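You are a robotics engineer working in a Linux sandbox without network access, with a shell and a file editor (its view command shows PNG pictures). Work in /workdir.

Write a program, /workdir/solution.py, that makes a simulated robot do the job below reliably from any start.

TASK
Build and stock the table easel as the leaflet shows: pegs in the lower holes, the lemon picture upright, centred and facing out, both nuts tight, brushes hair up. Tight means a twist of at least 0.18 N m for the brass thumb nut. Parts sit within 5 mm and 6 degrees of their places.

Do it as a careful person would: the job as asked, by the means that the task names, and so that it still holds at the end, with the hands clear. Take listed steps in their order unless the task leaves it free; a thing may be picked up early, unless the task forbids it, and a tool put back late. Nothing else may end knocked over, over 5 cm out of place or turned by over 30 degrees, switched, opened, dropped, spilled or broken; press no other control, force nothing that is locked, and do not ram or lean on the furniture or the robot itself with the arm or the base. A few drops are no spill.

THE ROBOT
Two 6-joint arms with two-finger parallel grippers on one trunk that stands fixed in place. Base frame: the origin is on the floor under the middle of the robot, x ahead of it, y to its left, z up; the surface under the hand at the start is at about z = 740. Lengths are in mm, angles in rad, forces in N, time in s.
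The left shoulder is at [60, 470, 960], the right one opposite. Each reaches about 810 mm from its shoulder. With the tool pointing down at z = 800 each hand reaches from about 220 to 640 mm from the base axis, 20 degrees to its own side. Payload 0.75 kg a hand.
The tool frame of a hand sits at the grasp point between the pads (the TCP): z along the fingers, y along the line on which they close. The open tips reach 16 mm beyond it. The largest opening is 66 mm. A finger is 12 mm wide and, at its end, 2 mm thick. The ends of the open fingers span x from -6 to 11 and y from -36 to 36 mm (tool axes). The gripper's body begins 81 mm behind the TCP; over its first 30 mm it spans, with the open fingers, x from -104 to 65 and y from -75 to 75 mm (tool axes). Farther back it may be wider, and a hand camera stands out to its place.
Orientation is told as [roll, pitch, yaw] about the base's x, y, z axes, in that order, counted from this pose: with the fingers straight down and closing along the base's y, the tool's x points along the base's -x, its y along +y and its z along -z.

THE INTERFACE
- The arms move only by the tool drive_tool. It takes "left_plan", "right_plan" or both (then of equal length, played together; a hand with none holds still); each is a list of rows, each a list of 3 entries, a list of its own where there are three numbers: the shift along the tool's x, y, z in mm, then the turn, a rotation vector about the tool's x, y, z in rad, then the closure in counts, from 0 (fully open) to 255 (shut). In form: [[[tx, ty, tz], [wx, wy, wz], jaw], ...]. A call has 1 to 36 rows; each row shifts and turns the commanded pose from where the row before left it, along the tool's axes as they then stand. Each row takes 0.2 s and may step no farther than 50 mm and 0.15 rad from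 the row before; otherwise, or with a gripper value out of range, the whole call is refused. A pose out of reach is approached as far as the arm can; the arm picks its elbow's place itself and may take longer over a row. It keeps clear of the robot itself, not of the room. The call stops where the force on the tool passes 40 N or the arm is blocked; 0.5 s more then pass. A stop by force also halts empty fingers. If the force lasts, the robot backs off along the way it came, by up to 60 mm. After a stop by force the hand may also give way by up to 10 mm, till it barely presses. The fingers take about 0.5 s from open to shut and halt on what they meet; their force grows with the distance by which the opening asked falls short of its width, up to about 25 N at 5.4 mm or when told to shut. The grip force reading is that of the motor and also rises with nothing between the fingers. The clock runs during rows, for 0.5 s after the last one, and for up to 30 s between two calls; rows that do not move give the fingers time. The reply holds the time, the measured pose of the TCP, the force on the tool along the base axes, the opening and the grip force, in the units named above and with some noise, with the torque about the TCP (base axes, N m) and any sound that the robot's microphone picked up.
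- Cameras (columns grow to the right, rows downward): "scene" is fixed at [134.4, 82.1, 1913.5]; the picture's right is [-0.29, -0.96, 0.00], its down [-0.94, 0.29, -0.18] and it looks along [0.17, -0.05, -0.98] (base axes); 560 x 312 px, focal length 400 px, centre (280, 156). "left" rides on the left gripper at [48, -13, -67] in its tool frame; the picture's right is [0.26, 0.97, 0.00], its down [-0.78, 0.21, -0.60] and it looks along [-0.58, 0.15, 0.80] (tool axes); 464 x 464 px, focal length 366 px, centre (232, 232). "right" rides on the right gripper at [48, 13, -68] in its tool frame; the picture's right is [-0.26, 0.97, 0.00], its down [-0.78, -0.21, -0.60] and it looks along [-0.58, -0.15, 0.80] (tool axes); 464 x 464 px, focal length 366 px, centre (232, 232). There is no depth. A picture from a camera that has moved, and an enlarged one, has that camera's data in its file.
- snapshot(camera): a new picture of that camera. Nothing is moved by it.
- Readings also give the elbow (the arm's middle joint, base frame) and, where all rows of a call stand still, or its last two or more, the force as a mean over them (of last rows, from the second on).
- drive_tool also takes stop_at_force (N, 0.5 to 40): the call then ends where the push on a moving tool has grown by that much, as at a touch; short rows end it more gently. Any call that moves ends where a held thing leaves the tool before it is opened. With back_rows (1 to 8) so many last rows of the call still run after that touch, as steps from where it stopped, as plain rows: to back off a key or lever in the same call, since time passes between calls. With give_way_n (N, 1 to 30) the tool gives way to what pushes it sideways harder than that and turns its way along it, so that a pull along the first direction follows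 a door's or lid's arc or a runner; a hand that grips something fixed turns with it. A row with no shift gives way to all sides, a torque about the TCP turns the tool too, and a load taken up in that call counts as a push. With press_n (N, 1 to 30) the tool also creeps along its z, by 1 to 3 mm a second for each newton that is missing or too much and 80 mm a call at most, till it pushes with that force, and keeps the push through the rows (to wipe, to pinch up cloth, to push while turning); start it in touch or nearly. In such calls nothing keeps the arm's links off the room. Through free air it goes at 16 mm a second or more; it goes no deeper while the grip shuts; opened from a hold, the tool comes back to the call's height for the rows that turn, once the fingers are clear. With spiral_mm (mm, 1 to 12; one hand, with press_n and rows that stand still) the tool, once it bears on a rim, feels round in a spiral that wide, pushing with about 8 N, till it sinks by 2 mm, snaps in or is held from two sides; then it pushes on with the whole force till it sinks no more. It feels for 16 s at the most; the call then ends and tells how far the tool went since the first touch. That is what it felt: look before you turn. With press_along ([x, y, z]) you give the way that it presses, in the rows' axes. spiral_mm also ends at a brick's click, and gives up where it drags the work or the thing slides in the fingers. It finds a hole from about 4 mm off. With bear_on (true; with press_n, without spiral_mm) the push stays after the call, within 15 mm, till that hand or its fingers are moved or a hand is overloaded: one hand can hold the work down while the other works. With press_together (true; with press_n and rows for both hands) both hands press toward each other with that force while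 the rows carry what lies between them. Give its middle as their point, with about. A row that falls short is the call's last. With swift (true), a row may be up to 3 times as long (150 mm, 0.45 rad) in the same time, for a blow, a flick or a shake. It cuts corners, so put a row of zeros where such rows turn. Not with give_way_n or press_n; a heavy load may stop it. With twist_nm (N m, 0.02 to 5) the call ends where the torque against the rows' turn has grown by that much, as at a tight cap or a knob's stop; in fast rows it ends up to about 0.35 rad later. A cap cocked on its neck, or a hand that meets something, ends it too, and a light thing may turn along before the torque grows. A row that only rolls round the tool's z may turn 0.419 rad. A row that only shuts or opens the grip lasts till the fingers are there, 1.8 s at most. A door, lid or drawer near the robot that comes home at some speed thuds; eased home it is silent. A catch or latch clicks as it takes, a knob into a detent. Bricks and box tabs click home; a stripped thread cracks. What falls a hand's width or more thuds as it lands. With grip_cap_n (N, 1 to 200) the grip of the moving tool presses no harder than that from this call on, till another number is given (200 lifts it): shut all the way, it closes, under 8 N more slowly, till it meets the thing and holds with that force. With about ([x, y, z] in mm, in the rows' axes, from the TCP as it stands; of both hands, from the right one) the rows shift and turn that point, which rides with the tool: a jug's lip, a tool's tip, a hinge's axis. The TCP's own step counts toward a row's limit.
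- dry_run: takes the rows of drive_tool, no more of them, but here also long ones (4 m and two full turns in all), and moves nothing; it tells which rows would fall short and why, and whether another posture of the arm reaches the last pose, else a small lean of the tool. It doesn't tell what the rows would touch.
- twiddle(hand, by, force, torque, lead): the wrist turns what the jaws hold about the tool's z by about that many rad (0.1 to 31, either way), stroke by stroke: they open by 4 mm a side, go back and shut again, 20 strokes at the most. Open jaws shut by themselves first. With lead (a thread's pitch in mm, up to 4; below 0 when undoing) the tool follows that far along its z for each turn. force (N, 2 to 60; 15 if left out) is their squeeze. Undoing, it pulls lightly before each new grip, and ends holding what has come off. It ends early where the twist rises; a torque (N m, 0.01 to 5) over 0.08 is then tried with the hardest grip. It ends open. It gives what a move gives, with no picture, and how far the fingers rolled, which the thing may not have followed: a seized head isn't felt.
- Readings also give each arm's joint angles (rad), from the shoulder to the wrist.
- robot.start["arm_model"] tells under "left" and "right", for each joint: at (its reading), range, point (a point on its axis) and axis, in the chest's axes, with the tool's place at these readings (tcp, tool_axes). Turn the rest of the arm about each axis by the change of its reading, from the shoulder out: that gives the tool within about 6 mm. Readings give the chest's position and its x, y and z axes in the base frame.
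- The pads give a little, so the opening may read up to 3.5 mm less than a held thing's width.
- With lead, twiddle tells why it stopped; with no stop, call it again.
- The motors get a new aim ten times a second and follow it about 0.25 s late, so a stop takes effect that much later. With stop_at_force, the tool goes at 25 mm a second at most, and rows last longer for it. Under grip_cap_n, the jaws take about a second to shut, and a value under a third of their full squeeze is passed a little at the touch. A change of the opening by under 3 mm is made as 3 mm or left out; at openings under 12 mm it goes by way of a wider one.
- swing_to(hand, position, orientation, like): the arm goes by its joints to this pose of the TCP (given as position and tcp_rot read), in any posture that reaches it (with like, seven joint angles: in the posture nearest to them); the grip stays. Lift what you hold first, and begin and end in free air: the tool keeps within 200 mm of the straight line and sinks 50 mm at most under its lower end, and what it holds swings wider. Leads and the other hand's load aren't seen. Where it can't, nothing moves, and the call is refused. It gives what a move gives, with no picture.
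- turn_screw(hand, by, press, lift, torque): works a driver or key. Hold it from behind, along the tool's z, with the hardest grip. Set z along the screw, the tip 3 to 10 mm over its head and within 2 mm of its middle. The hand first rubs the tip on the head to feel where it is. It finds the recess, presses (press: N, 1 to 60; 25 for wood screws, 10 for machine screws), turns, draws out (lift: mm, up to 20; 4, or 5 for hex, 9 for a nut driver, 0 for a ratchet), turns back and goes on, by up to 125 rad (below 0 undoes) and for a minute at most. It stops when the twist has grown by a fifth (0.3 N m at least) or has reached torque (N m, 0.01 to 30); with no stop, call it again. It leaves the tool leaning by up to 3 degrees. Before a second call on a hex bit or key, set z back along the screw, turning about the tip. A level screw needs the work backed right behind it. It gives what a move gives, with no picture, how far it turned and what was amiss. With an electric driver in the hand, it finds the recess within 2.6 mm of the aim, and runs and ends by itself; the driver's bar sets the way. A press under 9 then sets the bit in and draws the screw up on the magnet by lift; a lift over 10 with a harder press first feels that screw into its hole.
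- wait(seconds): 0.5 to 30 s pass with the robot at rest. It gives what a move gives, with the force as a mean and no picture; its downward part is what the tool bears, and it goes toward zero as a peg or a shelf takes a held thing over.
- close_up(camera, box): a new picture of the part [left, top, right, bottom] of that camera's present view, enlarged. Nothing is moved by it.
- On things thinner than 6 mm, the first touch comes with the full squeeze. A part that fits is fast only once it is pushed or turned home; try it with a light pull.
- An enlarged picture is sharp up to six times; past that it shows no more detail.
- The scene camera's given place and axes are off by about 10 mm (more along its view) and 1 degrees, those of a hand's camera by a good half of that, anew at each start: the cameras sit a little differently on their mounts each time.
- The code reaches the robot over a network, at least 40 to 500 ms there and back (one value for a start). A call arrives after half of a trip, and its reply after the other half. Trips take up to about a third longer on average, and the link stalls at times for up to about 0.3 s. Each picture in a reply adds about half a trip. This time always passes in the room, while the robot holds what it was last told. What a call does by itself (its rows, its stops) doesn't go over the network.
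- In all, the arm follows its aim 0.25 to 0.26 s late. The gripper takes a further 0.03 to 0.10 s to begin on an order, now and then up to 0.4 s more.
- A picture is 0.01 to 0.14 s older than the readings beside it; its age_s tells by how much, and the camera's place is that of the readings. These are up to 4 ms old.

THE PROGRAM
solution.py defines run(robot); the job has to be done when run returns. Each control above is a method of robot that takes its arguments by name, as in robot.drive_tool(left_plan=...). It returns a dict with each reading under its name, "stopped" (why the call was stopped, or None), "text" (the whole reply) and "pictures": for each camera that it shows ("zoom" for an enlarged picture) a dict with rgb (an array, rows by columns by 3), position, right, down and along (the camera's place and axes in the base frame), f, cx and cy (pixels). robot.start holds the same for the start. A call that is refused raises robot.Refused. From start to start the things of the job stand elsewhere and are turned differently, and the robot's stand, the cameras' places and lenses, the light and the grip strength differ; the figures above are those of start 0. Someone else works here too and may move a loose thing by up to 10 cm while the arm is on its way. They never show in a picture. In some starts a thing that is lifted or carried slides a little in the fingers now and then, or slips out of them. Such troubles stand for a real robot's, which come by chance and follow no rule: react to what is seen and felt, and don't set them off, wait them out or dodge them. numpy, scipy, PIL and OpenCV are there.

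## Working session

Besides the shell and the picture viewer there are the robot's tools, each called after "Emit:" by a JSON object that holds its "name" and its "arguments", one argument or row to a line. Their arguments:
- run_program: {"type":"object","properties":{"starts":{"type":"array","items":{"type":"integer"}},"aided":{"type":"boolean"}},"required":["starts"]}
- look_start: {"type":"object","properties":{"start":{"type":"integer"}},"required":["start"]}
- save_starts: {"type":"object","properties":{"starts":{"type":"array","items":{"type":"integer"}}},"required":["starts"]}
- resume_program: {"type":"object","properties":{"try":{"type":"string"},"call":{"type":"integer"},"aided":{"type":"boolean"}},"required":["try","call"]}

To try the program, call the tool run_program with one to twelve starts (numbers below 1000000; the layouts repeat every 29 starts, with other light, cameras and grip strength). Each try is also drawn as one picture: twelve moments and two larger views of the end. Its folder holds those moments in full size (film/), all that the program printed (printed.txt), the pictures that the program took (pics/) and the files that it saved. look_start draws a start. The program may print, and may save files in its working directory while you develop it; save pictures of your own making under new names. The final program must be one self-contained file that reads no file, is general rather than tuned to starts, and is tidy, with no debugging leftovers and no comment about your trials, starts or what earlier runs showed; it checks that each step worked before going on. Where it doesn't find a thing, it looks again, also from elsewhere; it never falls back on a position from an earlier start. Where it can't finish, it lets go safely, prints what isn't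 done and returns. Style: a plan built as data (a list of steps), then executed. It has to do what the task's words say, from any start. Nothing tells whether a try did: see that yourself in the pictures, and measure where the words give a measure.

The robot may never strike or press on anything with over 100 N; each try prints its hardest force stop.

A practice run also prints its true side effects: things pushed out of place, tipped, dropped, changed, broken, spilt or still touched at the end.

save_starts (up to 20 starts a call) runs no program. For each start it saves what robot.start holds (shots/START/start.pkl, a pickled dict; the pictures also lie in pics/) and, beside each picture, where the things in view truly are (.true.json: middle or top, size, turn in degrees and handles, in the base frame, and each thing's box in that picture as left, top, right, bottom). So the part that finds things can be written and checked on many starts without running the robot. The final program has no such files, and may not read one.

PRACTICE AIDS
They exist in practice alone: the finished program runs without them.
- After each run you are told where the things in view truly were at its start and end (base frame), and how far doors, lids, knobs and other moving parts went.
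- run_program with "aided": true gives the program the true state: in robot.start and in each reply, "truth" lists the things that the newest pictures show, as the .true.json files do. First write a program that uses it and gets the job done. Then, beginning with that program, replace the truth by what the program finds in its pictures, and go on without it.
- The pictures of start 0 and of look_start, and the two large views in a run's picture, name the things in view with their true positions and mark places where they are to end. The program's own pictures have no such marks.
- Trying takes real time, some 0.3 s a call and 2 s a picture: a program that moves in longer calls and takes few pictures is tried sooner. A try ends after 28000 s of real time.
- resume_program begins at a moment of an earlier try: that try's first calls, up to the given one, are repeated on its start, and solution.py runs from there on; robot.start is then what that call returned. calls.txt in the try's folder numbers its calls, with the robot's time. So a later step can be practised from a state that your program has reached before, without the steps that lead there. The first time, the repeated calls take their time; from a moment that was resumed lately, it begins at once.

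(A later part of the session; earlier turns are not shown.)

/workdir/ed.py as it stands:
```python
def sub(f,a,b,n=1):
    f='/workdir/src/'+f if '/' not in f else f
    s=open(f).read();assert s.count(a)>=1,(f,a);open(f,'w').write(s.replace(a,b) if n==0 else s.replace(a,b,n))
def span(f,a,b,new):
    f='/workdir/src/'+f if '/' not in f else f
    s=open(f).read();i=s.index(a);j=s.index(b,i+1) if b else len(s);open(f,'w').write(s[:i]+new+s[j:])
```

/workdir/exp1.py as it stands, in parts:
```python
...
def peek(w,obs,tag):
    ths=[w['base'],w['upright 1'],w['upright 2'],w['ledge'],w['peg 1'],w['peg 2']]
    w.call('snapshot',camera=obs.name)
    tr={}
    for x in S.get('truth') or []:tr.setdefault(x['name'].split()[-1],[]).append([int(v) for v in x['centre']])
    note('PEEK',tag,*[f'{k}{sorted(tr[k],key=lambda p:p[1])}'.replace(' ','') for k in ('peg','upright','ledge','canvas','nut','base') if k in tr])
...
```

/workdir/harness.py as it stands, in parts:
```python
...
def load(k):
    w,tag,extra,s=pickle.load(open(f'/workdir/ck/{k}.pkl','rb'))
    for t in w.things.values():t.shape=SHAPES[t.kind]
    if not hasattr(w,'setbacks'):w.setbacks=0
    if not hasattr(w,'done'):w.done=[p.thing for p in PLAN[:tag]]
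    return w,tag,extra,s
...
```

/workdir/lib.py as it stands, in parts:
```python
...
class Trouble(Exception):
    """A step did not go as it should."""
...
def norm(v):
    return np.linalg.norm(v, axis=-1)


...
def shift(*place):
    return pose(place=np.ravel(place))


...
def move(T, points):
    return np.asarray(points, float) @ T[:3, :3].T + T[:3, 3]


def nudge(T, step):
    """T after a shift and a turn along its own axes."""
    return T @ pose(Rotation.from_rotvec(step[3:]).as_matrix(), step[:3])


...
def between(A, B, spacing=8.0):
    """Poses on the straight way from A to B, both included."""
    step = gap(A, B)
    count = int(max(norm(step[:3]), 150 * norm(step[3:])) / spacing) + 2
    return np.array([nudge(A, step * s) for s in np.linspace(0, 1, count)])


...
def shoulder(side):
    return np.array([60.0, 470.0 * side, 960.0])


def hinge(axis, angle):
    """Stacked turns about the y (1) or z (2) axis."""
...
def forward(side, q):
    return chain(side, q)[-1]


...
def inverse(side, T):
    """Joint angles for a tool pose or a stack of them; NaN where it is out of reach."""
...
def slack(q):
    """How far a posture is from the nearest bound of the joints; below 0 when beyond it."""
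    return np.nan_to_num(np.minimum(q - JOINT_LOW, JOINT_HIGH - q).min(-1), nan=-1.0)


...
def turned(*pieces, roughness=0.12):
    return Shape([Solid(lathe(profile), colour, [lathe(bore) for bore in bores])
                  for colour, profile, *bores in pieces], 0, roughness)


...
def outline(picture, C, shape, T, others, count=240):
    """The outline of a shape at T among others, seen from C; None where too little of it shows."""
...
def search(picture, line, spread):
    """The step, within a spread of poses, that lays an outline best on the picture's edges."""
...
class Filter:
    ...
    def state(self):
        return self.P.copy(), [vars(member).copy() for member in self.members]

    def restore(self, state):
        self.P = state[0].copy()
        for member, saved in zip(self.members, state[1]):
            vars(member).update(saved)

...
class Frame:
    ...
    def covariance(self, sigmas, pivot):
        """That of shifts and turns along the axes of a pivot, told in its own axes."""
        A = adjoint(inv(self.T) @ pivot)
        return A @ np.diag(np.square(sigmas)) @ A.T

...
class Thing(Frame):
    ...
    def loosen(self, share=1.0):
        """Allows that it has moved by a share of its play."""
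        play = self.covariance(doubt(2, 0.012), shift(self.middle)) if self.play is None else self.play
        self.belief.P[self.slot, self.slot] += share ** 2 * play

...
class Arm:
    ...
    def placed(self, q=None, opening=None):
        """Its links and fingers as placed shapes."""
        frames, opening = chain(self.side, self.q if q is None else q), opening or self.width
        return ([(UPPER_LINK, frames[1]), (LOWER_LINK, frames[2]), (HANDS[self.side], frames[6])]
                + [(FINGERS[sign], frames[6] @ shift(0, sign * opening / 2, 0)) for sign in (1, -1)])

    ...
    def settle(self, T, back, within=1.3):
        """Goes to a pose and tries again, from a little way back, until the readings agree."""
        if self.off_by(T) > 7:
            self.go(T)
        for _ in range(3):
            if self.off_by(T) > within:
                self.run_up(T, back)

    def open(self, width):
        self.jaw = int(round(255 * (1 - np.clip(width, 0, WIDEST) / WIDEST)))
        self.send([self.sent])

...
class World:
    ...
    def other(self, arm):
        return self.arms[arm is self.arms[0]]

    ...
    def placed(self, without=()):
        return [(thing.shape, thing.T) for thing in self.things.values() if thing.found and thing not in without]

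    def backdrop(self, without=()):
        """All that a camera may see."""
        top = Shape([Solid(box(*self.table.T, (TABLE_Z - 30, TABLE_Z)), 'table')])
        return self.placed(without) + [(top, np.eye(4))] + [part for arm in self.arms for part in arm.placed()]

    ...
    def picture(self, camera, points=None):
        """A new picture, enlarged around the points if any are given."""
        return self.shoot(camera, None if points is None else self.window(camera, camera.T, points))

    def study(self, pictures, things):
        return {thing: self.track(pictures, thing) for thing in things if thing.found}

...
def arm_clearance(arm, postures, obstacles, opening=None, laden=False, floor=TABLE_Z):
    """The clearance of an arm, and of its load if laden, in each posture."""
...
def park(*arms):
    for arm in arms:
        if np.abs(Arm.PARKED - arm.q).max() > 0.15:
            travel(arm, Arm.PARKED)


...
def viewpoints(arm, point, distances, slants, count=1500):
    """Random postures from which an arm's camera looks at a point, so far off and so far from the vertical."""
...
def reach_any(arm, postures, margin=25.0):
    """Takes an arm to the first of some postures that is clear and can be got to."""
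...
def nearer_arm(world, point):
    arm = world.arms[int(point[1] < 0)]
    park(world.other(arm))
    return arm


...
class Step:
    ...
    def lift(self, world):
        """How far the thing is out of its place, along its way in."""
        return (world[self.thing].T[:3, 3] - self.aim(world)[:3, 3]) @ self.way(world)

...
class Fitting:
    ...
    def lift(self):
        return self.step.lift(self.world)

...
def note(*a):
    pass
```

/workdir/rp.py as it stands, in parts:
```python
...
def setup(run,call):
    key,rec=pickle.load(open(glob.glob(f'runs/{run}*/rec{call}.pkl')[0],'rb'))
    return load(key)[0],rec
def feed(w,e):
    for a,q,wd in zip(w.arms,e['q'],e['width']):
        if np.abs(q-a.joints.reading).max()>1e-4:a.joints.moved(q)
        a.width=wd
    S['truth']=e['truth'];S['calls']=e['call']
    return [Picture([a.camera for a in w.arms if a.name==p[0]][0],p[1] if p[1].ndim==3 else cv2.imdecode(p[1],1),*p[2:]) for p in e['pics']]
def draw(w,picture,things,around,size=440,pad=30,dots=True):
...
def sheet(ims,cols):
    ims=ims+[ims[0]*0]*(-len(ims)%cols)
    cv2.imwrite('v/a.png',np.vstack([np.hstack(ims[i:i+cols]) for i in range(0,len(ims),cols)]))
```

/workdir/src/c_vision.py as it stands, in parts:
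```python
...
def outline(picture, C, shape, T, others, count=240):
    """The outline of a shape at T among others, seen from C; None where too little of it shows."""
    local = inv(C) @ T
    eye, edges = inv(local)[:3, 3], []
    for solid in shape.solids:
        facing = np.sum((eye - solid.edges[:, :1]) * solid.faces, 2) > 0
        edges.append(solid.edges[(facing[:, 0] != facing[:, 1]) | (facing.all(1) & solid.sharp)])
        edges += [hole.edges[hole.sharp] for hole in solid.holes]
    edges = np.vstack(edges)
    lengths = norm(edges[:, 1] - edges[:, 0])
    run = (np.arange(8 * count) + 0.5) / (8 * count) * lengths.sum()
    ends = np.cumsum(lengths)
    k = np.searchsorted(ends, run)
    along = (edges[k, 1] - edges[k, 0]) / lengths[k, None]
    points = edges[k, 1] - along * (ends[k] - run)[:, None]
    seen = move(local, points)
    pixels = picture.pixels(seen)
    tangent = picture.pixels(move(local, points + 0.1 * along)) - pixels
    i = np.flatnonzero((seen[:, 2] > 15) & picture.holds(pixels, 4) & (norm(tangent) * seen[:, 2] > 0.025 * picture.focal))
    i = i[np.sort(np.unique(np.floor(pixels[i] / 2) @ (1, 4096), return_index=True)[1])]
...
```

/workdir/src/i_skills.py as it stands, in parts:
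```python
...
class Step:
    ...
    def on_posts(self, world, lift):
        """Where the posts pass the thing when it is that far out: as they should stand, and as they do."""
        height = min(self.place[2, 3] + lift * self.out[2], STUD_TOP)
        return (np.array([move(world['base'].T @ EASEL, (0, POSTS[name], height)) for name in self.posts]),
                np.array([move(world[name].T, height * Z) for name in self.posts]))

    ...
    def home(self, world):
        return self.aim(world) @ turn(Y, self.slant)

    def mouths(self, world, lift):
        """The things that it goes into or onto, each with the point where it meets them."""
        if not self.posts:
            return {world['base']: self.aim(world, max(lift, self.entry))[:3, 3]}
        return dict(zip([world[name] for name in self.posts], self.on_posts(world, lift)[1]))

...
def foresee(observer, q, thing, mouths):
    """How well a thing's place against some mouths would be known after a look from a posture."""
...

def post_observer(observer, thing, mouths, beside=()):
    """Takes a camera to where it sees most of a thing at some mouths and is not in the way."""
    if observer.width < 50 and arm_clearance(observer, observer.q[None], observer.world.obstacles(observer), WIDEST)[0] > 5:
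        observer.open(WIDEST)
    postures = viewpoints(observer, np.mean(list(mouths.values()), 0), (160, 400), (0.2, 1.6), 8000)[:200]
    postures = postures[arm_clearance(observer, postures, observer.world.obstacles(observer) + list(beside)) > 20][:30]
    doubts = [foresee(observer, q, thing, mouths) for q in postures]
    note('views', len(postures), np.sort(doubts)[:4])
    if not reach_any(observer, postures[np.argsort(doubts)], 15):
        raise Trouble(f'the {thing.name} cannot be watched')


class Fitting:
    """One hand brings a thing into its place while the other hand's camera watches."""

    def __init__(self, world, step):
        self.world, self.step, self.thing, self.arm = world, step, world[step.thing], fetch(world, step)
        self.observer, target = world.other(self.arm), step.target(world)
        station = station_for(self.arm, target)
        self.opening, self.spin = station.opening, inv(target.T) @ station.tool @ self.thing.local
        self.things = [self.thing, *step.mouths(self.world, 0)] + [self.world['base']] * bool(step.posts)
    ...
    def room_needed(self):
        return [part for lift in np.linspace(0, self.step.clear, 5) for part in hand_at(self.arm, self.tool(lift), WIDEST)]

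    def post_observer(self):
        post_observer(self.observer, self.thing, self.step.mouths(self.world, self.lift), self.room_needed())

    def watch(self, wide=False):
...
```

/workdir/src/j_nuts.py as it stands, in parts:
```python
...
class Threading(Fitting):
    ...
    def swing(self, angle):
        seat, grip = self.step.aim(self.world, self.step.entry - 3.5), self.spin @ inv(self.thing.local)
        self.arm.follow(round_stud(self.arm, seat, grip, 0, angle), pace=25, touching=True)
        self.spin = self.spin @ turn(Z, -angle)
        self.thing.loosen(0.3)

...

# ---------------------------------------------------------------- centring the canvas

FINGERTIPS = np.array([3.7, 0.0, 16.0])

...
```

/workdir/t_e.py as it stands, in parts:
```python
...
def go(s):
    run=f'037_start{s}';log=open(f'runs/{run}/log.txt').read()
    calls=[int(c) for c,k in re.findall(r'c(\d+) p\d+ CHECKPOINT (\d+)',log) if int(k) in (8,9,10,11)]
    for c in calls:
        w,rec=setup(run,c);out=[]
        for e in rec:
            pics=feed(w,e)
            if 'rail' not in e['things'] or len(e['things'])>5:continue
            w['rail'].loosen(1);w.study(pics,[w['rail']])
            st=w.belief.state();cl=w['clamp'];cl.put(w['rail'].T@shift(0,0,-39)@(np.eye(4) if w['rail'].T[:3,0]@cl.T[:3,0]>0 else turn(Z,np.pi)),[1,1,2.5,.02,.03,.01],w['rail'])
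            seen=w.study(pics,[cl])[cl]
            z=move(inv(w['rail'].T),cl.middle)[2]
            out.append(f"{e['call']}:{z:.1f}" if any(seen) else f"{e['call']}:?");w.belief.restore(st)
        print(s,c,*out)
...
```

View /workdir/v/a.png

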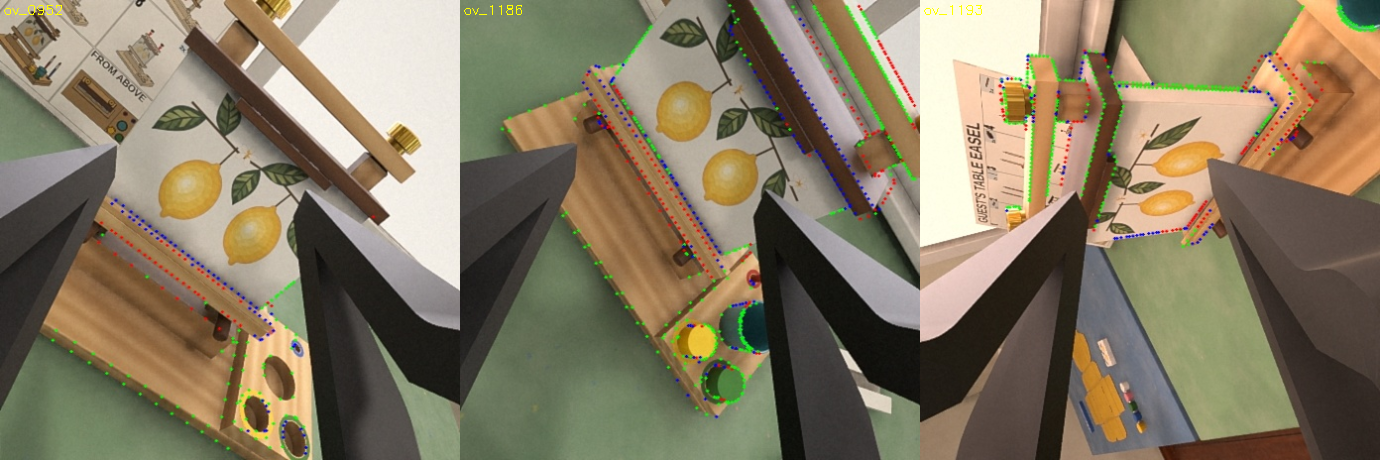

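```bash
cd /workdir; cat > t_f.py <<'EOF'
from rp import *
import re
lib.note=lambda *a:None
ims=[]
def go(s):
    run=f'037_start{s}';log=open(f'runs/{run}/log.txt').read()
    calls=[int(c) for c,k in re.findall(r'c(\d+) p\d+ CHECKPOINT (\d+)',log) if int(k) in (12,18)]
    for c in calls:
        try:w,rec=setup(run,c)
        except Exception as e:print(s,c,'none');continue
        for e in rec[:5]:
            pics=feed(w,e)
            st0=None
            for n in ('upright 1','upright 2'):w[n].loosen()
            L=w['ledge'];L.play=L.covariance([1,1,2,.02,.04,.01],L.T);L.loosen()
            w.study(pics,[w['base'],w['upright 1'],w['upright 2'],L])
            st=w.belief.state();out=[]
            for step in PLAN[2:4]:
                p=w[step.thing];p.put(step.aim(w,5),[1,1,5,.06,.06,.001],w['base'],step.aim(w)@shift(0,0,18));p.play=p.covariance([.5,.5,3,.03,.03,.001],p.T)
                f=w.fit(pics[0],p)
                line=outline(pics[0],pics[0].camera.T,p.shape,p.T,w.backdrop([p]))
                seen=w.study(pics,[p])[p]
                out+=[seen,line and len(line.pixels),p.quality,step.lift(w),gap(step.aim(w),p.T)*(1,1,1,57,57,57)]
            print(s,e['call'],'ledge',L.quality,gap(PLAN[4].aim(w),L.T)*(1,1,1,57,57,57),*map(fmt,out))
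            if any(o==[True] for o in out if isinstance(o,list)):ims.append(draw(w,pics[0],[L,w['peg 1'],w['peg 2']],L,400,10))
            w.belief.restore(st)
for s in sys.argv[1:]:go(s)
sheet(ims[:12],4)
EOF
OMP_NUM_THREADS=1 python3 t_f.py 46 48 21 20 23 27
```

```text
46 952 ledge 0.6344301216426569 [ 1.27 -0.03 -1.92  0.17 -1.07  0.53] [True] 26 0.74 17.37 (0.96 -1.49 17.40 -2.60 -5.16 -0.02) [-] - 0.40 5.00 (-0.00 -0.00 5.00 -0.00 0.00 -0.00)
46 1186 ledge 0.37256835749416245 [ 0.53 -1.46  0.49 -0.17 -2.25  0.22] [False] 22 0.36 5.00 (-0.00 0.00 5.00 0.00 0.00 0.00) [False] 23 0.36 5.00 (-0.00 -0.00 5.00 -0.00 0.00 -0.00)
46 1188 ledge 0.32463049325834836 [ 0.53 -1.46  0.5  -0.17 -2.25  0.22] [-] 17 0.40 5.00 (-0.00 0.00 5.00 -0.00 0.00 0.00) [-] - 0.40 5.00 (-0.00 -0.00 5.00 0.00 0.00 -0.00)
46 1191 ledge 0.34271196765877576 [ 0.53 -1.46  0.5  -0.17 -2.25  0.22] [-] - 0.40 5.00 (-0.00 0.00 5.00 0.00 -0.00 -0.00) [-] 11 0.40 5.00 (-0.00 -0.00 5.00 0.00 0.00 -0.00)
46 1193 ledge 0.638149133003399 [-1.51 -0.42 -2.25  0.33  1.44  0.34] [True] 23 1.00 15.02 (0.41 -0.30 15.04 7.23 -7.77 -0.11) [-] - 0.40 5.00 (-0.00 -0.00 5.00 0.00 -0.00 0.00)
46 1195 ledge 0.5852697692502647 [-1.23 -0.05 -1.81  0.27  0.85  0.39] [-] 21 0.40 5.00 (-0.00 0.00 5.00 -0.00 -0.00 0.00) [-] - 0.40 5.00 (-0.00 -0.00 5.00 -0.00 -0.00 0.00)
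48 1182 ledge 0.37807250184129454 [ 0.28 -0.59  0.09  0.05 -1.28  0.62] [-] 14 0.40 5.00 (-0.00 -0.00 5.00 0.00 -0.00 0.00) [-] 11 0.40 5.00 (-0.00 0.00 5.00 0.00 -0.00 -0.00)
48 1481 ledge 0.5899071815546051 [ 0.05 -0.29 -1.87  0.02 -1.02  0.23] [-] 23 0.40 5.00 (-0.00 -0.00 5.00 -0.00 0.00 -0.00) [-] 27 0.40 5.00 (-0.00 0.00 5.00 0.00 -0.00 -0.00)
48 1483 ledge 0.7800518040213351 [ 0.35  0.13 -2.88  0.16  1.23  0.69] [-] - 0.40 5.00 (-0.00 -0.00 5.00 -0.00 -0.00 0.00) [-] 23 0.40 5.00 (-0.00 0.00 5.00 -0.00 0.00 0.00)
48 1486 ledge 0.35418133472415825 [ 0.32  0.15 -2.86  0.15  1.23  0.7 ] [-] - 0.40 5.00 (-0.00 -0.00 5.00 -0.00 -0.00 -0.00) [-] - 0.40 5.00 (-0.00 0.00 5.00 -0.00 -0.00 -0.00)
48 1488 ledge 0.4114310866126799 [ 0.29  0.17 -2.86  0.15  1.23  0.68] [-] - 0.40 5.00 (-0.00 -0.00 5.00 0.00 -0.00 0.00) [-] - 0.40 5.00 (-0.00 0.00 5.00 -0.00 -0.00 -0.00)
48 1490 ledge 0.6449763330286352 [ 0.23  0.18 -3.28  0.26  1.25  0.57] [-] - 0.40 5.00 (-0.00 -0.00 5.00 -0.00 0.00 0.00) [-] - 0.40 5.00 (-0.00 0.00 5.00 -0.00 -0.00 0.00)
21 1086 ledge 0.5750519472374347 [ 1.78 -0.35 -1.73 -0.13 -2.9  -0.59] [-] 21 0.40 5.00 (-0.00 0.00 5.00 0.00 -0.00 -0.00) [-] 10 0.40 5.00 (-0.00 -0.00 5.00 -0.00 0.00 0.00)
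21 1302 ledge 0.6776452307864964 [ 0.98 -2.12 -3.84 -0.24  1.22 -0.66] [-] 18 0.40 5.00 (-0.00 0.00 5.00 0.00 -0.00 0.00) [-] 19 0.40 5.00 (-0.00 -0.00 5.00 0.00 0.00 0.00)
21 1304 ledge 0.5748874410470546 [ 0.67 -1.29 -3.32 -0.07  1.34 -0.73] [-] - 0.40 5.00 (-0.00 0.00 5.00 -0.00 0.00 0.00) [-] 26 0.40 -1.80 (-0.12 0.08 -1.81 6.29 -1.52 -0.01)
21 1307 ledge 0.5607039966966654 [ 0.45 -1.02 -3.1   0.16  1.08 -0.49] [-] - 0.40 5.00 (-0.00 0.00 5.00 0.00 -0.00 -0.00) [-] 21 0.40 5.00 (-0.00 -0.00 5.00 -0.00 -0.00 0.00)
21 1309 ledge 0.6131903410023984 [ 0.64 -0.87 -3.21  0.01  1.07 -0.29] [-] - 0.40 5.00 (-0.00 0.00 5.00 0.00 -0.00 0.00) [-] - 0.40 5.00 (-0.00 -0.00 5.00 0.00 -0.00 -0.00)
21 1311 ledge 0.5041265571948557 [-1.81  0.59 -7.1   0.61 -8.79 -0.32] [-] - 0.40 5.00 (-0.00 0.00 5.00 0.00 0.00 0.00) [-] 12 0.40 5.00 (-0.00 -0.00 5.00 0.00 0.00 0.00)
20 990 ledge 0.6033393491199657 [ 1.17  0.01 -0.52  1.24 -1.45 -0.38] [True] 18 1.00 16.22 (0.79 -0.69 16.25 -7.61 -6.00 0.08) [-] - 0.40 5.00 (-0.00 -0.00 5.00 0.00 -0.00 0.00)
20 994 ledge 0.8759635852328962 [ 0.9   0.37 -0.87  2.43  1.23 -0.33] [-] - 0.40 5.00 (-0.00 0.00 5.00 -0.00 -0.00 0.00) [-] - 0.40 5.00 (-0.00 0.00 5.00 0.00 -0.00 -0.00)
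20 996 ledge 0.6573096136625762 [ 0.73  0.16 -3.09  2.57  1.59 -0.98] [-] - 0.40 5.00 (-0.00 0.00 5.00 -0.00 0.00 0.00) [-] 29 0.40 5.00 (0.00 0.00 5.00 0.00 -0.00 -0.00)
20 998 ledge 0.5044376685315235 [ 1.01  0.19 -1.62  1.6   1.3  -0.88] [-] 15 0.40 5.00 (0.00 0.00 5.00 0.00 -0.00 -0.00) [-] 22 0.40 5.00 (0.00 0.00 5.00 0.00 -0.00 -0.00)
20 1000 ledge 0.5072501263512329 [ 1.14  0.55 -1.46  1.57  1.33 -0.86] [-] 15 0.40 5.00 (-0.00 0.00 5.00 -0.00 0.00 -0.00) [-] 22 0.40 5.00 (0.00 0.00 5.00 -0.00 -0.00 -0.00)
20 1246 ledge 0.2727626548000217 [-0.22 -1.44  0.46  1.22 -0.15 -1.66] [-] 10 0.40 5.00 (-0.00 0.00 5.00 -0.00 -0.00 0.00) [-] 18 0.40 5.00 (-0.00 0.00 5.00 -0.00 0.00 -0.00)
20 1249 ledge 0.5211504604045882 [-0.09 -1.77  0.58  1.49 -2.91 -2.26] [True] 16 1.00 17.52 (-0.85 -1.96 17.50 5.16 -5.05 -0.05) [-] 17 0.40 5.00 (-0.00 0.00 5.00 0.00 0.00 -0.00)
20 1252 ledge 0.4278205997941984 [-0.18 -1.79  0.42  1.49 -2.92 -2.35] [-] - 0.40 5.00 (-0.00 -0.00 5.00 0.00 -0.00 -0.00) [-] 21 0.40 5.00 (-0.00 0.00 5.00 0.00 -0.00 0.00)
20 1254 ledge 0.5548191926927208 [ 0.03 -0.47 -0.88  0.81  1.85 -1.88] [False] 18 0.38 5.00 (-0.00 -0.00 5.00 -0.00 0.00 -0.00) [-] 25 0.40 5.00 (-0.00 0.00 5.00 -0.00 -0.00 0.00)
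20 1256 ledge 0.4294407937438286 [-0.11 -0.32 -0.88  0.8   1.84 -1.78] [-] 15 0.40 5.00 (-0.00 0.00 5.00 -0.00 0.00 -0.00) [-] 19 0.40 5.00 (-0.00 0.00 5.00 -0.00 0.00 -0.00)
23 1138 ledge 0.40819392638452856 [ 0.84 -0.96  0.48 -0.04 -1.35 -0.14] [-] 24 0.40 5.00 (-0.00 0.00 5.00 -0.00 -0.00 -0.00) [-] 23 0.40 5.00 (-0.00 -0.00 5.00 -0.00 -0.00 -0.00)
23 1388 ledge 0.36963229097133454 [ 1.02 -1.04  0.43 -0.04 -1.8  -0.45] [False] 23 0.44 5.00 (-0.00 0.00 5.00 -0.00 -0.00 0.00) [-] - 0.40 5.00 (-0.00 -0.00 5.00 0.00 -0.00 0.00)
23 1390 ledge 0.4104996030006314 [ 1.03 -1.1   0.44 -0.05 -1.8  -0.46] [-] 16 0.40 5.00 (-0.00 0.00 5.00 -0.00 0.00 0.00) [-] 16 0.40 5.00 (-0.00 -0.00 5.00 -0.00 -0.00 0.00)
23 1393 ledge 0.392768722892652 [ 1.02 -1.1   0.44 -0.05 -1.8  -0.46] [-] - 0.40 5.00 (-0.00 0.00 5.00 -0.00 -0.00 -0.00) [-] 21 0.40 5.00 (-0.00 -0.00 5.00 0.00 0.00 0.00)
23 1396 ledge 0.3610737667041596 [ 0.96 -1.14  0.58 -0.11 -1.79 -0.58] [-] 12 0.40 5.00 (-0.00 0.00 5.00 -0.00 -0.00 -0.00) [-] 13 0.40 5.00 (-0.00 -0.00 5.00 0.00 -0.00 0.00)
23 1398 ledge 0.6579500674774692 [ 0.8  -2.6  -1.03  3.41 -6.33  0.31] [-] 12 0.40 5.00 (-0.00 0.00 5.00 -0.00 0.00 -0.00) [-] - 0.40 5.00 (-0.00 -0.00 5.00 -0.00 0.00 0.00)
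27 1065 ledge 0.7138250744737649 [ 0.73  0.97  1.   -0.06 -3.17  0.01] [-] 23 0.40 5.00 (-0.00 0.00 5.00 0.00 -0.00 0.00) [True] 19 0.54 6.27 (0.54 0.69 6.28 -0.44 -1.59 0.00)
27 1328 ledge 0.5648356464849409 [ 4.3   1.21  0.4  -0.35  0.29  0.01] [-] - 0.40 5.00 (-0.00 0.00 5.00 -0.00 0.00 -0.00) [-] - 0.40 5.00 (-0.00 -0.00 5.00 -0.00 -0.00 -0.00)
27 1330 ledge 0.38778406806261745 [ 4.32  1.11  0.34 -0.32  0.34 -0.  ] [-] 13 0.40 5.00 (-0.00 0.00 5.00 0.00 -0.00 -0.00) [-] 21 0.40 5.00 (-0.00 0.00 5.00 0.00 -0.00 -0.00)
27 1333 ledge 0.7466747369951829 [ 4.52  1.92 -0.29  0.26 -1.9   0.45] [True] 36 0.81 2.95 (0.34 0.25 2.96 0.40 -0.12 0.00) [-] 21 0.40 5.00 (-0.00 -0.00 5.00 -0.00 0.00 0.00)
27 1335 ledge 0.7100832619201236 [ 3.33  2.21  0.08  0.36 -2.06  0.54] [True] 40 0.83 1.48 (0.06 -0.03 1.48 -0.12 0.12 -0.00) [True] 30 0.90 1.34 (0.08 0.05 1.34 0.73 -1.26 0.00)
```

View /workdir/v/a.png

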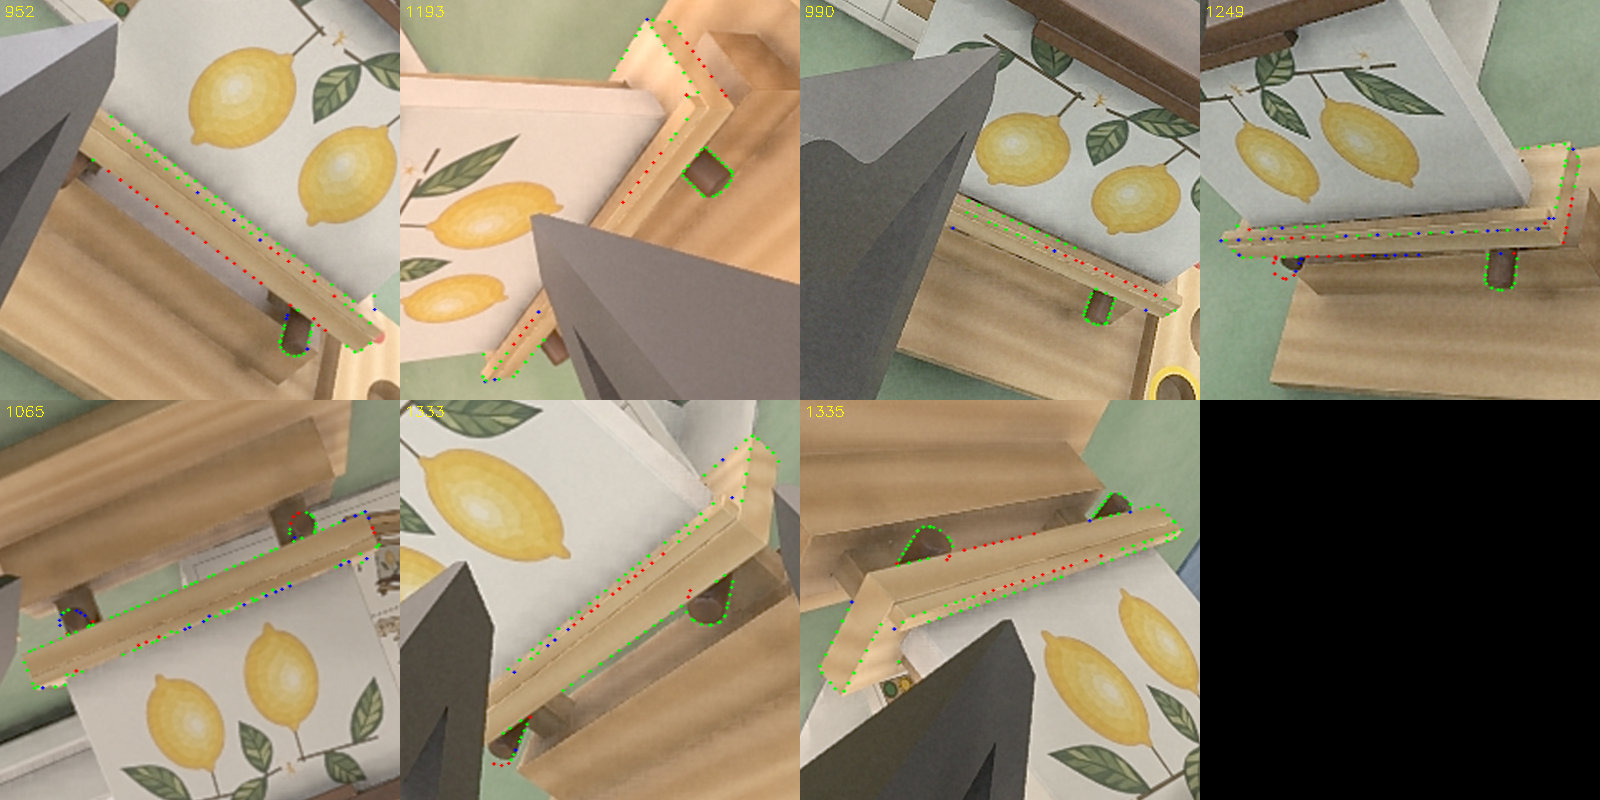

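```bash
cd /workdir; for s in 20 21 23 24 27 46 48 26; do grep -a "CHECKPOINT" runs/037_start$s/log.txt | tail -1; done; python3 - <<'EOF'
import re
for run in ['037_start20','037_start21','037_start23','037_start24','037_start27','037_start46','037_start48','038_start46','037_start28','037_start18']:
    L=open(f'/workdir/runs/{run}/log.txt').read().splitlines()
    cur=None
    for l in L:
        if 'strokes' in l:
            if cur:print(run,*cur)
            cur=['S='+l.split()[-1]];tot=0
        m=re.search(r' stroke (\S+) (\S+) (\S+) \((.*?)\) \((.*?)\) (\S+)',l)
        if m and cur is not None:
            tot+=float(m[3]);w=sum(float(x)**2 for x in m[5].split())**.5
            cur.append(f'{tot:.0f}:{float(m[1]):.1f}'+(f'/{float(m[6]):.2f}/{w:.0f}'.replace('0.','.') if tot>22 else ''))
    if cur:print(run,*cur)
EOF
```

```text
c1243 p469 CHECKPOINT 18 t=2854.8 2854.8_0.56_0.92 rows 8861 wall 5068 cpu 247 mb 288
c1297 p460 CHECKPOINT 18 t=2849.4 2849.4_1.11_0.57 rows 9495 wall 5047 cpu 237 mb 286
c1385 p486 CHECKPOINT 18 t=2970.9 2970.9_0.56_0.46 rows 10103 wall 4936 cpu 259 mb 286
c1383 p489 CHECKPOINT 17 t=3138.9 3138.9_-0.88_0.53 rows 9763 wall 5289 cpu 381 mb 287
c1324 p475 CHECKPOINT 18 t=2871.2 2871.2_0.66_0.91 rows 9901 wall 4942 cpu 236 mb 284
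c1182 p448 CHECKPOINT 18 t=2576.8 2576.8_1.30_0.93 rows 8433 wall 4636 cpu 224 mb 287
c1478 p553 CHECKPOINT 18 t=3096.1 3096.1_0.98_0.44 rows 10481 wall 5133 cpu 265 mb 286
c475 p210 CHECKPOINT 6 t=910.7 910.7_1.10_0.93 rows 2652 wall 1813 cpu 159 mb 286
037_start20 S=1.70 2:6.3 3:5.9 5:5.8 7:5.5 8:5.2 10:5.1 12:4.8 14:4.5 15:4.2 17:4.0 19:3.7 20:3.4 22:3.1/.09/2 24:2.8/.07/1 25:2.6/.08/1 27:2.4/.10/2 29:2.0/.01/1 31:1.9/.06/1 32:1.6/.05/2 34:1.4/-.02/2 36:1.3/.01/2 37:1.1/.01/1 39:0.8/.16/5 40:0.7/.15/8
037_start20 S=2.00 2:6.3 4:6.2 6:5.9 8:5.6 10:5.2 12:5.0 14:4.7 16:4.3 18:4.1 20:3.7 22:3.4 24:3.1/.02/2 26:2.7/-.02/1 28:2.3/.05/1 30:2.1/.07/1 32:1.8/.08/1 34:1.5/.07/1 36:1.3/.02/2 38:1.0/.09/1 40:0.8/.13/4 42:0.8/.17/4 44:0.7/.13/4 46:0.6/.15/2
037_start21 S=1.40 1:7.3 3:6.9 4:6.5 6:6.4 7:6.0 8:5.8 10:5.7 11:5.4 13:5.2 14:5.0 15:4.6 17:4.4 18:4.2 20:3.9 21:3.7 22:3.6/-.10/1 24:3.2/.06/2 25:3.0/-.12/1 27:2.7/-.09/1 28:2.6/-.03/2 29:2.5/.12/2 31:2.1/-.05/2 32:1.8/.06/1 34:1.7/.02/1 35:1.4/.08/1 36:1.3/.09/2 38:1.1/.06/3 39:0.9/.25/2
037_start21 S=1.40 0:0.8 2:0.9 3:0.9 4:0.9 5:1.0 7:0.9 8:1.0 9:1.1 11:0.9 11:1.0
037_start21 S=1.70 2:6.5 3:6.2 5:6.0 7:5.7 8:5.5 10:5.2 12:4.9 14:4.7 15:4.3 17:4.1 19:3.9 20:3.6 22:3.3/.08/1 24:3.0/-.13/1 25:2.8/.09/1 27:2.5/-.11/1 29:2.2/-.03/2 31:1.9/.01/1 32:1.8/.00/0 34:1.6/.04/1 36:1.2/-.02/1 37:1.0/-.00/2 39:0.9/.12/1 40:0.7/.08/4 41:0.7/.19/9 43:0.7/.23/2
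037_start23 S=1.10 1:6.5 2:6.4 3:6.3 4:5.9 6:5.7 7:5.6 8:5.4 9:5.2 10:5.2 11:5.0 12:5.0 13:4.6 14:4.5 15:4.3 16:4.0 18:3.9 19:3.5 20:3.2 21:3.1 22:2.8/-.09/1 23:2.9/.11/2 24:2.5/.08/2 25:2.4/.06/1 26:2.3/.07/1 28:2.0/.04/2 29:1.9/.04/2 30:1.7/.04/2 31:1.6/.03/2 32:1.5/.06/2 33:1.4/.04/2 34:1.3/-.01/2 35:1.1/.03/2 36:1.1/.06/3 37:0.8/.02/3 39:0.7/.08/4 39:0.5/.18/6 40:0.4/.18/7
037_start23 S=2.00 2:6.5 4:6.2 6:5.8 8:5.5 10:5.2 12:4.9 14:4.6 16:4.4 18:4.0 20:3.6 22:3.4 24:3.0/-.01/2 26:2.7/-.05/2 28:2.3/.09/2 30:2.0/.06/1 32:1.7/.05/1 34:1.5/.07/1 36:1.0/.02/2 38:0.8/.09/1 40:0.7/.12/6 42:0.6/.12/7 44:0.6/.06/1 45:0.6/.09/7
037_start24 S=1.10 1:6.7 2:6.6 3:6.4 4:6.3 6:6.2 7:6.0 8:5.7 9:5.6 10:5.5 11:5.5 12:5.3 13:5.2 14:4.8 15:4.8 16:4.6 18:4.4 19:4.2 20:4.1 21:3.9 22:3.8/.06/2 23:3.5/-.10/3 24:3.3/.07/2 25:3.2/.10/4 26:3.1/.07/2 28:2.9/.05/3 29:2.7/-.08/2 30:2.4/.03/2 31:2.3/.05/1 32:2.0/.10/2 33:1.9/-.01/2 34:1.8/-.01/3 35:1.6/-.05/3 36:1.4/.07/2 37:1.4/-.03/3 39:1.1/.13/5 39:1.0/.12/5
037_start24 S=2.00 2:6.3 4:6.0 6:5.6 8:5.3 10:5.1 12:4.6 14:4.4 16:4.1 18:3.9 20:3.5 22:3.2 24:3.0/.04/2 26:2.7/.09/2 28:2.3/.01/2 30:2.0/.03/2 32:1.7/.08/1 34:1.4/.07/2 36:0.9/.06/1 38:0.7/.06/3 40:0.6/.20/8 41:0.4/.18/5
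037_start27 S=1.40 1:6.4 3:6.2 4:5.9 6:5.8 7:5.7 8:5.5 10:5.2 11:5.0 13:4.9 14:4.6 15:4.5 17:4.1 18:4.0 20:3.7 21:3.5 22:3.3/-.09/2 24:3.1/.08/2 25:2.8/-.01/3 27:2.7/.07/2 28:2.5/.03/2 29:2.2/-.00/1 31:1.9/.01/2 32:1.7/.03/1 34:1.7/.04/1 35:1.4/.01/2 36:1.3/.04/2 38:1.1/.08/1 39:0.7/.12/7 40:0.7/.08/8 41:0.6/.14/8 42:0.6/.15/8
037_start27 S=2.00 2:6.5 4:6.2 6:5.8 8:5.5 10:5.2 12:4.9 14:4.6 16:4.3 18:4.1 20:3.8 22:3.4 24:3.0/.05/1 26:2.7/.07/2 28:2.3/-.04/2 30:1.8/-.01/1 32:1.6/.07/2 34:1.5/.07/2 36:1.2/.05/2 38:0.8/.06/3 40:0.8/.12/7 42:0.7/.10/2 44:0.6/.11/4 46:0.6/.07/2
037_start46 S=1.40 1:6.4 3:6.1 4:5.4 6:4.7 7:4.4 8:4.5 10:4.7 11:4.4 13:4.2 14:4.1 15:3.0 17:2.6 18:2.5 20:2.0 21:2.1 22:1.5/.05/5 24:1.4/.00/3 25:1.3/.01/5 27:0.9/-.01/4 28:0.7/.03/6 29:0.6/.07/4 31:0.4/.01/4 32:0.1/.03/4 33:0.1/.04/3 35:-0.2/.02/4 35:-0.4/.05/5 37:-0.6/.01/5
037_start46 S=2.00 2:6.4 4:5.9 6:5.6 8:5.4 10:5.0 12:4.7 14:4.4 16:4.2 18:3.9 20:3.5 22:3.1 24:2.8/.11/2 26:2.5/.02/1 28:2.2/.06/2 30:1.8/.05/1 32:1.6/.02/1 34:1.3/.06/2 36:1.0/.00/2 38:0.7/.09/1 40:0.6/.11/6 42:0.6/.15/0 44:0.6/.09/1
037_start48 S=1.40 1:6.4 3:6.2 4:5.8 6:5.7 7:5.5 8:5.4 10:5.1 11:4.8 13:4.6 14:4.3 15:4.3 17:4.0 18:3.8 20:3.5 21:3.4 22:3.1/.09/3 24:2.7/.05/2 25:2.5/.06/2 27:2.5/.04/2 28:2.3/.10/3 29:2.0/.01/3 31:1.9/.06/3 32:1.9/.00/1 34:1.4/.04/1 35:1.3/.00/2 36:1.0/-.01/2 38:0.9/.09/1 39:0.8/.10/4 40:0.8/.17/6 41:0.7/.11/7 42:0.6/.18/7 43:0.6/.15/7
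037_start48 S=2.00 2:5.4 4:4.9 6:4.5 8:4.0 10:3.7 12:3.1 14:3.0 16:2.6 18:2.5 19:2.1 21:2.7 23:2.7/-.02/1 25:2.5/.10/1 27:2.2/.04/1 29:1.3/.01/4 31:0.7/.04/4 32:0.3/.02/5 34:0.0/.07/4 36:-0.3/.03/4
038_start46 S=1.40 1:5.3 3:4.9 4:4.7 6:4.4 7:4.3 8:3.9 10:3.7 11:3.5 13:3.2 14:3.1 15:3.1 17:2.7 18:2.2 20:2.2 21:2.0 22:1.5/-.01/3 24:0.8/.01/4 25:1.3/.04/6 27:0.9/.01/5 28:0.8/-.00/4 29:0.5/.03/3 31:0.3/.06/5 32:0.3/.03/4 33:-0.2/-.02/4 34:-0.2/-.06/4 35:-0.4/.04/7 36:-0.8/.02/5
038_start46 S=2.00 2:6.3 4:5.9 6:5.8 8:5.5 10:5.0 12:4.6 14:4.2 16:3.9 18:3.6 20:3.2 22:2.9 24:2.6/.05/4 26:2.2/.04/3 28:1.9/.02/4 30:1.4/.06/2 32:1.2/.02/1 34:0.9/.05/1 36:0.7/.04/3 38:0.3/.10/4 39:0.1/.13/5 40:0.1/.07/5 41:0.1/.19/4 42:0.1/.08/5
037_start28 S=1.10 1:7.2 2:7.1 3:6.8 4:6.6 6:6.4 7:6.2 8:6.0 9:5.9 10:5.7 11:5.6 12:5.4 13:5.2 14:5.0 15:4.9 16:4.7 18:4.4 19:4.4 20:4.2 21:4.0 22:3.9/-.04/3 23:3.7/-.05/3 24:3.6/.08/1 25:3.4/-.07/4 26:3.1/.11/2 28:3.0/.10/2 29:2.9/-.04/3 30:2.7/.08/3 31:2.7/.05/4 32:2.5/.07/4 33:2.3/-.02/2 34:2.2/.04/2 35:2.0/.01/2 36:1.9/-.03/3 37:1.7/-.00/1 39:1.6/.07/2 40:1.5/.14/5 41:1.5/.10/1
```

```bash
cd /workdir; cat > t_g.py <<'EOF'
from rp import *
import re
lib.note=lambda *a:None
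for run in sorted(glob.glob('runs/03[67]_start*')):
    log=open(f'{run}/log.txt').read()
    ks=re.findall(r'c(\d+) p\d+ CHECKPOINT 6 t=\S+ (\S+)',log)
    if not ks:continue
    w=load(ks[0][1])[0];c=w['canvas'];E=w['base'].T@EASEL
    def g(z):return np.mean([move(inv(c.T),move(w[n].T,(0,0,76+z)))[0] for n in POSTS])-15
    part=log[log.index('STEP clamp'):] if 'STEP clamp' in log else '';part=part.split('STEP rail')[0]
    print(run[5:],'gap bottom %.1f top %.1f'%(g(0),g(130)),'lean %.1f posts %.1f %.1f'%tuple(np.degrees(np.arctan2(t.T[:3,2]@w['base'].T[:3,0],t.T[2,2])) for t in (c,w['upright 1'],w['upright 2'])),'q %.2f'%c.quality,'clamp pushes',part.count(' push '),re.findall('TROUBLE (.*)',part)[:2])
EOF
OMP_NUM_THREADS=1 python3 t_g.py
```

```text
036_start11 gap bottom 0.3 top 0.2 lean 10.0 posts 10.0 9.8 q 0.83 clamp pushes 3 []
036_start12 gap bottom -1.1 top 0.1 lean 9.2 posts 9.9 9.6 q 0.88 clamp pushes 4 []
036_start19 gap bottom 0.3 top 0.5 lean 9.6 posts 9.6 9.9 q 0.85 clamp pushes 3 []
036_start2 gap bottom -0.7 top 0.3 lean 9.1 posts 9.8 9.2 q 0.70 clamp pushes 3 []
036_start3 gap bottom -1.0 top -1.1 lean 9.4 posts 9.5 9.1 q 0.73 clamp pushes 3 ['the left arm was stopped in row 9 (left hand): the held thing left the tool; the commanded pose is now the measured one']
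036_start7 gap bottom -0.1 top -0.1 lean 9.6 posts 9.5 9.9 q 0.74 clamp pushes 3 []
036_start8 gap bottom -0.6 top 0.1 lean 9.1 posts 9.6 9.2 q 0.58 clamp pushes 3 []
036_start9 gap bottom -1.1 top -0.6 lean 8.9 posts 9.3 9.0 q 0.80 clamp pushes 2 []
037_start20 gap bottom 3.1 top 0.6 lean 10.4 posts 9.5 9.1 q 0.71 clamp pushes 4 []
037_start21 gap bottom 0.2 top 0.6 lean 9.3 posts 9.6 9.3 q 0.48 clamp pushes 3 []
037_start23 gap bottom -0.2 top 0.2 lean 9.8 posts 10.1 9.8 q 0.78 clamp pushes 3 []
037_start24 gap bottom -0.4 top 0.4 lean 9.3 posts 9.8 9.5 q 0.72 clamp pushes 4 []
037_start26 gap bottom -0.1 top 8.6 lean 5.6 posts 9.5 9.4 q 0.74 clamp pushes 36 ['the clamp does not go in', 'the clamp does not go in']
037_start27 gap bottom 0.6 top 1.1 lean 9.2 posts 9.5 9.3 q 0.69 clamp pushes 3 []
037_start28 gap bottom 0.3 top 0.2 lean 9.4 posts 9.3 9.4 q 0.77 clamp pushes 3 []
037_start46 gap bottom -1.2 top -0.3 lean 8.6 posts 9.0 9.0 q 0.83 clamp pushes 3 []
037_start48 gap bottom 0.8 top 8.8 lean 6.3 posts 10.0 9.6 q 0.67 clamp pushes 14 ['the clamp does not go in', 'the clamp does not go in']
```

```bash
cd /workdir; rm -rf src_bak4; cp -r src src_bak4; cat > /tmp/e1.py <<'EOF'
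import sys;sys.path.insert(0,'/workdir')
from ed import *
# F1
sub('c_vision.py',"""    edges = np.vstack(edges)
""","""    edges = np.vstack(edges)
    if not len(edges):
        return None
""")
# views
span('i_skills.py','def post_observer(','class Fitting:','''def take_best_view(observer, postures, thing, mouths, beside=()):
    """Takes a camera to that posture from which it sees most of a thing at some mouths and is not in the way."""
    obstacles = observer.world.obstacles(observer)
    if observer.width < 50 and arm_clearance(observer, observer.q[None], obstacles, WIDEST)[0] > 5:
        observer.open(WIDEST)
    postures = postures[:200][arm_clearance(observer, postures[:200], obstacles + list(beside)) > 20][:30]
    doubts = [foresee(observer, q, thing, mouths) for q in postures]
    note('views', len(postures), np.sort(doubts)[:4])
    return reach_any(observer, postures[np.argsort(doubts)], 15)


''')
sub('i_skills.py',"""        post_observer(self.observer, self.thing, self.step.mouths(self.world, self.lift), self.room_needed())
""","""        mouths = self.step.mouths(self.world, self.lift)
        postures = viewpoints(self.observer, np.mean(list(mouths.values()), 0), (160, 400), (0.2, 1.6), 8000)
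        if not take_best_view(self.observer, postures, self.thing, mouths, self.room_needed()):
            raise Trouble(f'the {self.thing.name} cannot be watched')
""")
span('j_nuts.py','''

# ---------------------------------------------------------------- centring the canvas''',None,'')
open('/workdir/src/k_nudge.py','w').write('''

# ---------------------------------------------------------------- nudging things into their places

FINGERTIPS = np.array([3.7, 0.0, 16.0])
NOSE = np.vstack([box((-5.2, 5.2), (-1.5, 1.5), (0,)), box((-8, 8), (-5, 5), (-8,))])


def touching(tools, point, way):
    """Tool poses shifted so that the shut fingers, going along a way, just touch a point."""
    tools, lead = tools.copy(), (way @ tools[..., :3, :3] @ NOSE.T).max(-1)
    tools[..., :3, 3] = point - lead[..., None] * way - tools[..., :3, :3] @ FINGERTIPS
    return tools


def nudging_postures(arm, start, end, way):
    """Pairs of postures, the easiest first, in which shut fingers push along a way at two points."""
    angles = arm.world.random.uniform((-np.pi, 0, -np.pi), (np.pi, 1.5, np.pi), (3000, 3))
    tools = swing(Z, way) @ hinge(2, angles[:, 0]) @ hinge(1, angles[:, 1]) @ hinge(2, angles[:, 2])
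    pairs = np.stack([inverse(arm.side, touching(tools, point, way)) for point in (start, end)], 1)
    room = slack(pairs).min(1)
    order = np.argsort(-np.minimum(room, 0.3) - 0.4 * np.minimum(np.cos(angles[:, 1]), 0.8))
    return pairs[order[room[order] > 0.05][:400]]


class Nudging:
    """Shut fingers push a thing that is more than FINE mm out of its place back there, and FIRM mm beyond where it
    meets a stop. Each kind tells by its line which spot is pushed, where that is to go, and along which way."""
    FINE, FIRM = 2.5, 3.0
    DISTANCES, SLANTS, FACING = (280, 460), (0.5, 1.5), (0.5, 1.0)

    def __init__(self, world, step):
        self.world, self.step, self.thing = world, step, world[step.thing]
        self.easel = world['base'].T @ EASEL
        self.things = [world[name] for name in ('base', *step.posts, 'ledge', step.thing)]

    @property
    def offset(self):
        spot, goal, way = self.line()
        return (goal - spot) @ way

    def loosen(self):
        self.thing.play = self.thing.covariance([0.5, 3, 1, 0.006, 0.025, 0.01], self.thing.T)
        self.thing.loosen()

    def watch(self, arm):
        world, around = self.world, self.thing.middle + box(*[(-40, 40)] * 3)
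        pictures = [world.picture(arm.camera)]
        if self.thing.shape.radius < 40:
            pictures.append(world.picture(arm.camera, around))
        seen = world.study(pictures, self.things)[self.thing]
        note('  nudge sees', seen, [each.quality for each in self.things], self.offset, gap(self.step.home(world), self.thing.T) * (1, 1, 1, 57, 57, 57))
        return any(seen)

    def view(self):
        """Measures the thing from the front."""
        world = self.world
        self.loosen()
        for side in (1, 1, -1, 1):
            arm = nearer_arm(world, side * self.thing.middle)
            postures = viewpoints(arm, self.thing.middle, self.DISTANCES, self.SLANTS, 12000)
            facing = (forward(arm.side, postures) @ arm.camera.local)[:, :3, 2] @ self.easel[:3, 0]
            postures = postures[(facing > self.FACING[0]) & (facing < self.FACING[1])]
            if take_best_view(arm, postures, self.thing, {world['base']: self.line()[0]}) and self.watch(arm):
                return
        raise Trouble(f'the {self.thing.name} is not seen on the easel')

    def approach(self):
        """Brings the shut fingers of the handier arm before the spot."""
        world, (spot, goal, way) = self.world, self.line()
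        for arm in sorted(world.arms, key=lambda arm: norm(shoulder(arm.side) - spot + 400 * way)):
            pairs = nudging_postures(arm, spot - 16 * way, goal, way)
            pairs = pairs[arm_clearance(arm, pairs[:, 1], world.placed([self.thing]), 0) > 2]
            park(world.other(arm))
            arm.open(0)
            if reach_any(arm, pairs[arm_clearance(arm, pairs[:, 0], world.obstacles(arm), 0) > 8, 0], 8):
                return arm
        raise Trouble(f'the {self.thing.name} cannot be pushed')

    def push(self, beyond):
        arm, way = self.approach(), self.line()[2]
        start = arm.T
        self.watch(arm)
        spot, goal, _ = self.line()
        arm.settle(touching(start, spot - 4 * way, way), -7 * way)
        note('  nudge', arm.name, start[:3, 2] @ way, 'from', spot, 'to', goal, gap(arm.T, touching(start, spot - 4 * way, way)), arm.wrench[0])
        arm.go(touching(start, goal + beyond * way, way), 2, touching=True)
        note('  pushed', gap(arm.T, touching(start, goal, way))[:3] @ arm.T[:3, :3].T @ self.easel[:3, :3], arm.wrench[0])
        arm.go(start, 6)
        self.thing.local = inv(self.thing.parent.T) @ between(self.thing.T, self.step.home(self.world), 1e3)[0]
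        self.world['base'].loosen(0.3)

    def run(self):
        self.view()
        for more in (1, 1.5, 2):
            if self.offset > self.FINE:
                self.push(more * self.FIRM)
                self.view()
        if self.offset > self.FINE + 1.5:
            raise Trouble(f'the {self.thing.name} does not go to its place')


class Leaning(Nudging):
    """The canvas may stay standing on the ledge instead of falling back, and would then bar the clamp."""

    def line(self):
        spot, way = move(self.thing.T, (-8, 0, 115)), self.easel[:3, 0]
        posts = np.mean(self.step.on_posts(self.world, 115)[1], 0)
        return spot, spot + ((posts - spot) @ way - 23) * way, way


class Centring(Nudging):
    """The canvas creeps along the ledge while the nuts are turned."""
    FINE, FIRM = 2.2, 0.0

    def line(self):
        off = np.mean([move(inv(middle), self.thing.middle)[1] for middle in (self.world['ledge'].T, self.easel)])
        spot, way = move(self.thing.T, (-1, np.sign(off) * 90, 50)), -np.sign(off) * self.easel[:3, 1]
        return spot, spot + abs(off) * way, way


class Homing(Nudging):
    """A peg may work its way out while the nuts are turned, and then droops under the ledge."""
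    FINE, FIRM = 3.0, 3.5
    DISTANCES, SLANTS, FACING = (170, 300), (1.05, 1.55), (0.4, 0.85)

    def line(self):
        return move(self.thing.T, 46 * Z), move(self.step.home(self.world), 46 * Z), self.easel[:3, 0]

    def loosen(self):
        peg, ledge, base = self.thing, self.world['ledge'], self.world['base']
        droop = self.easel @ shift(-7, self.step.place[1, 3], PEG_HOLE - 70)
        peg.put(nudge(droop, -0.07 * np.eye(6)[4]) @ inv(droop) @ self.step.home(self.world),
                [2.5, 0.5, 0.7, 0.001, 0.09, 0.07], base, droop)
        peg.play = peg.covariance([3, 0.5, 0.7, 0.001, 0.06, 0.05], droop)
        ledge.play = ledge.covariance([0.5, 0.3, 1.2, 0.008, 0.015, 0.004], ledge.T)
        ledge.loosen()
''')
EOF
python3 /tmp/e1.py; git -C /workdir status 2>/dev/null | head -1; mv src/k_plan.py src/l_plan.py; ls src
```

```text
a_geometry.py
b_shapes.py
c_vision.py
d_belief.py
e_arm.py
f_world.py
g_find.py
h_grasp.py
i_skills.py
j_nuts.py
k_nudge.py
l_plan.py
```

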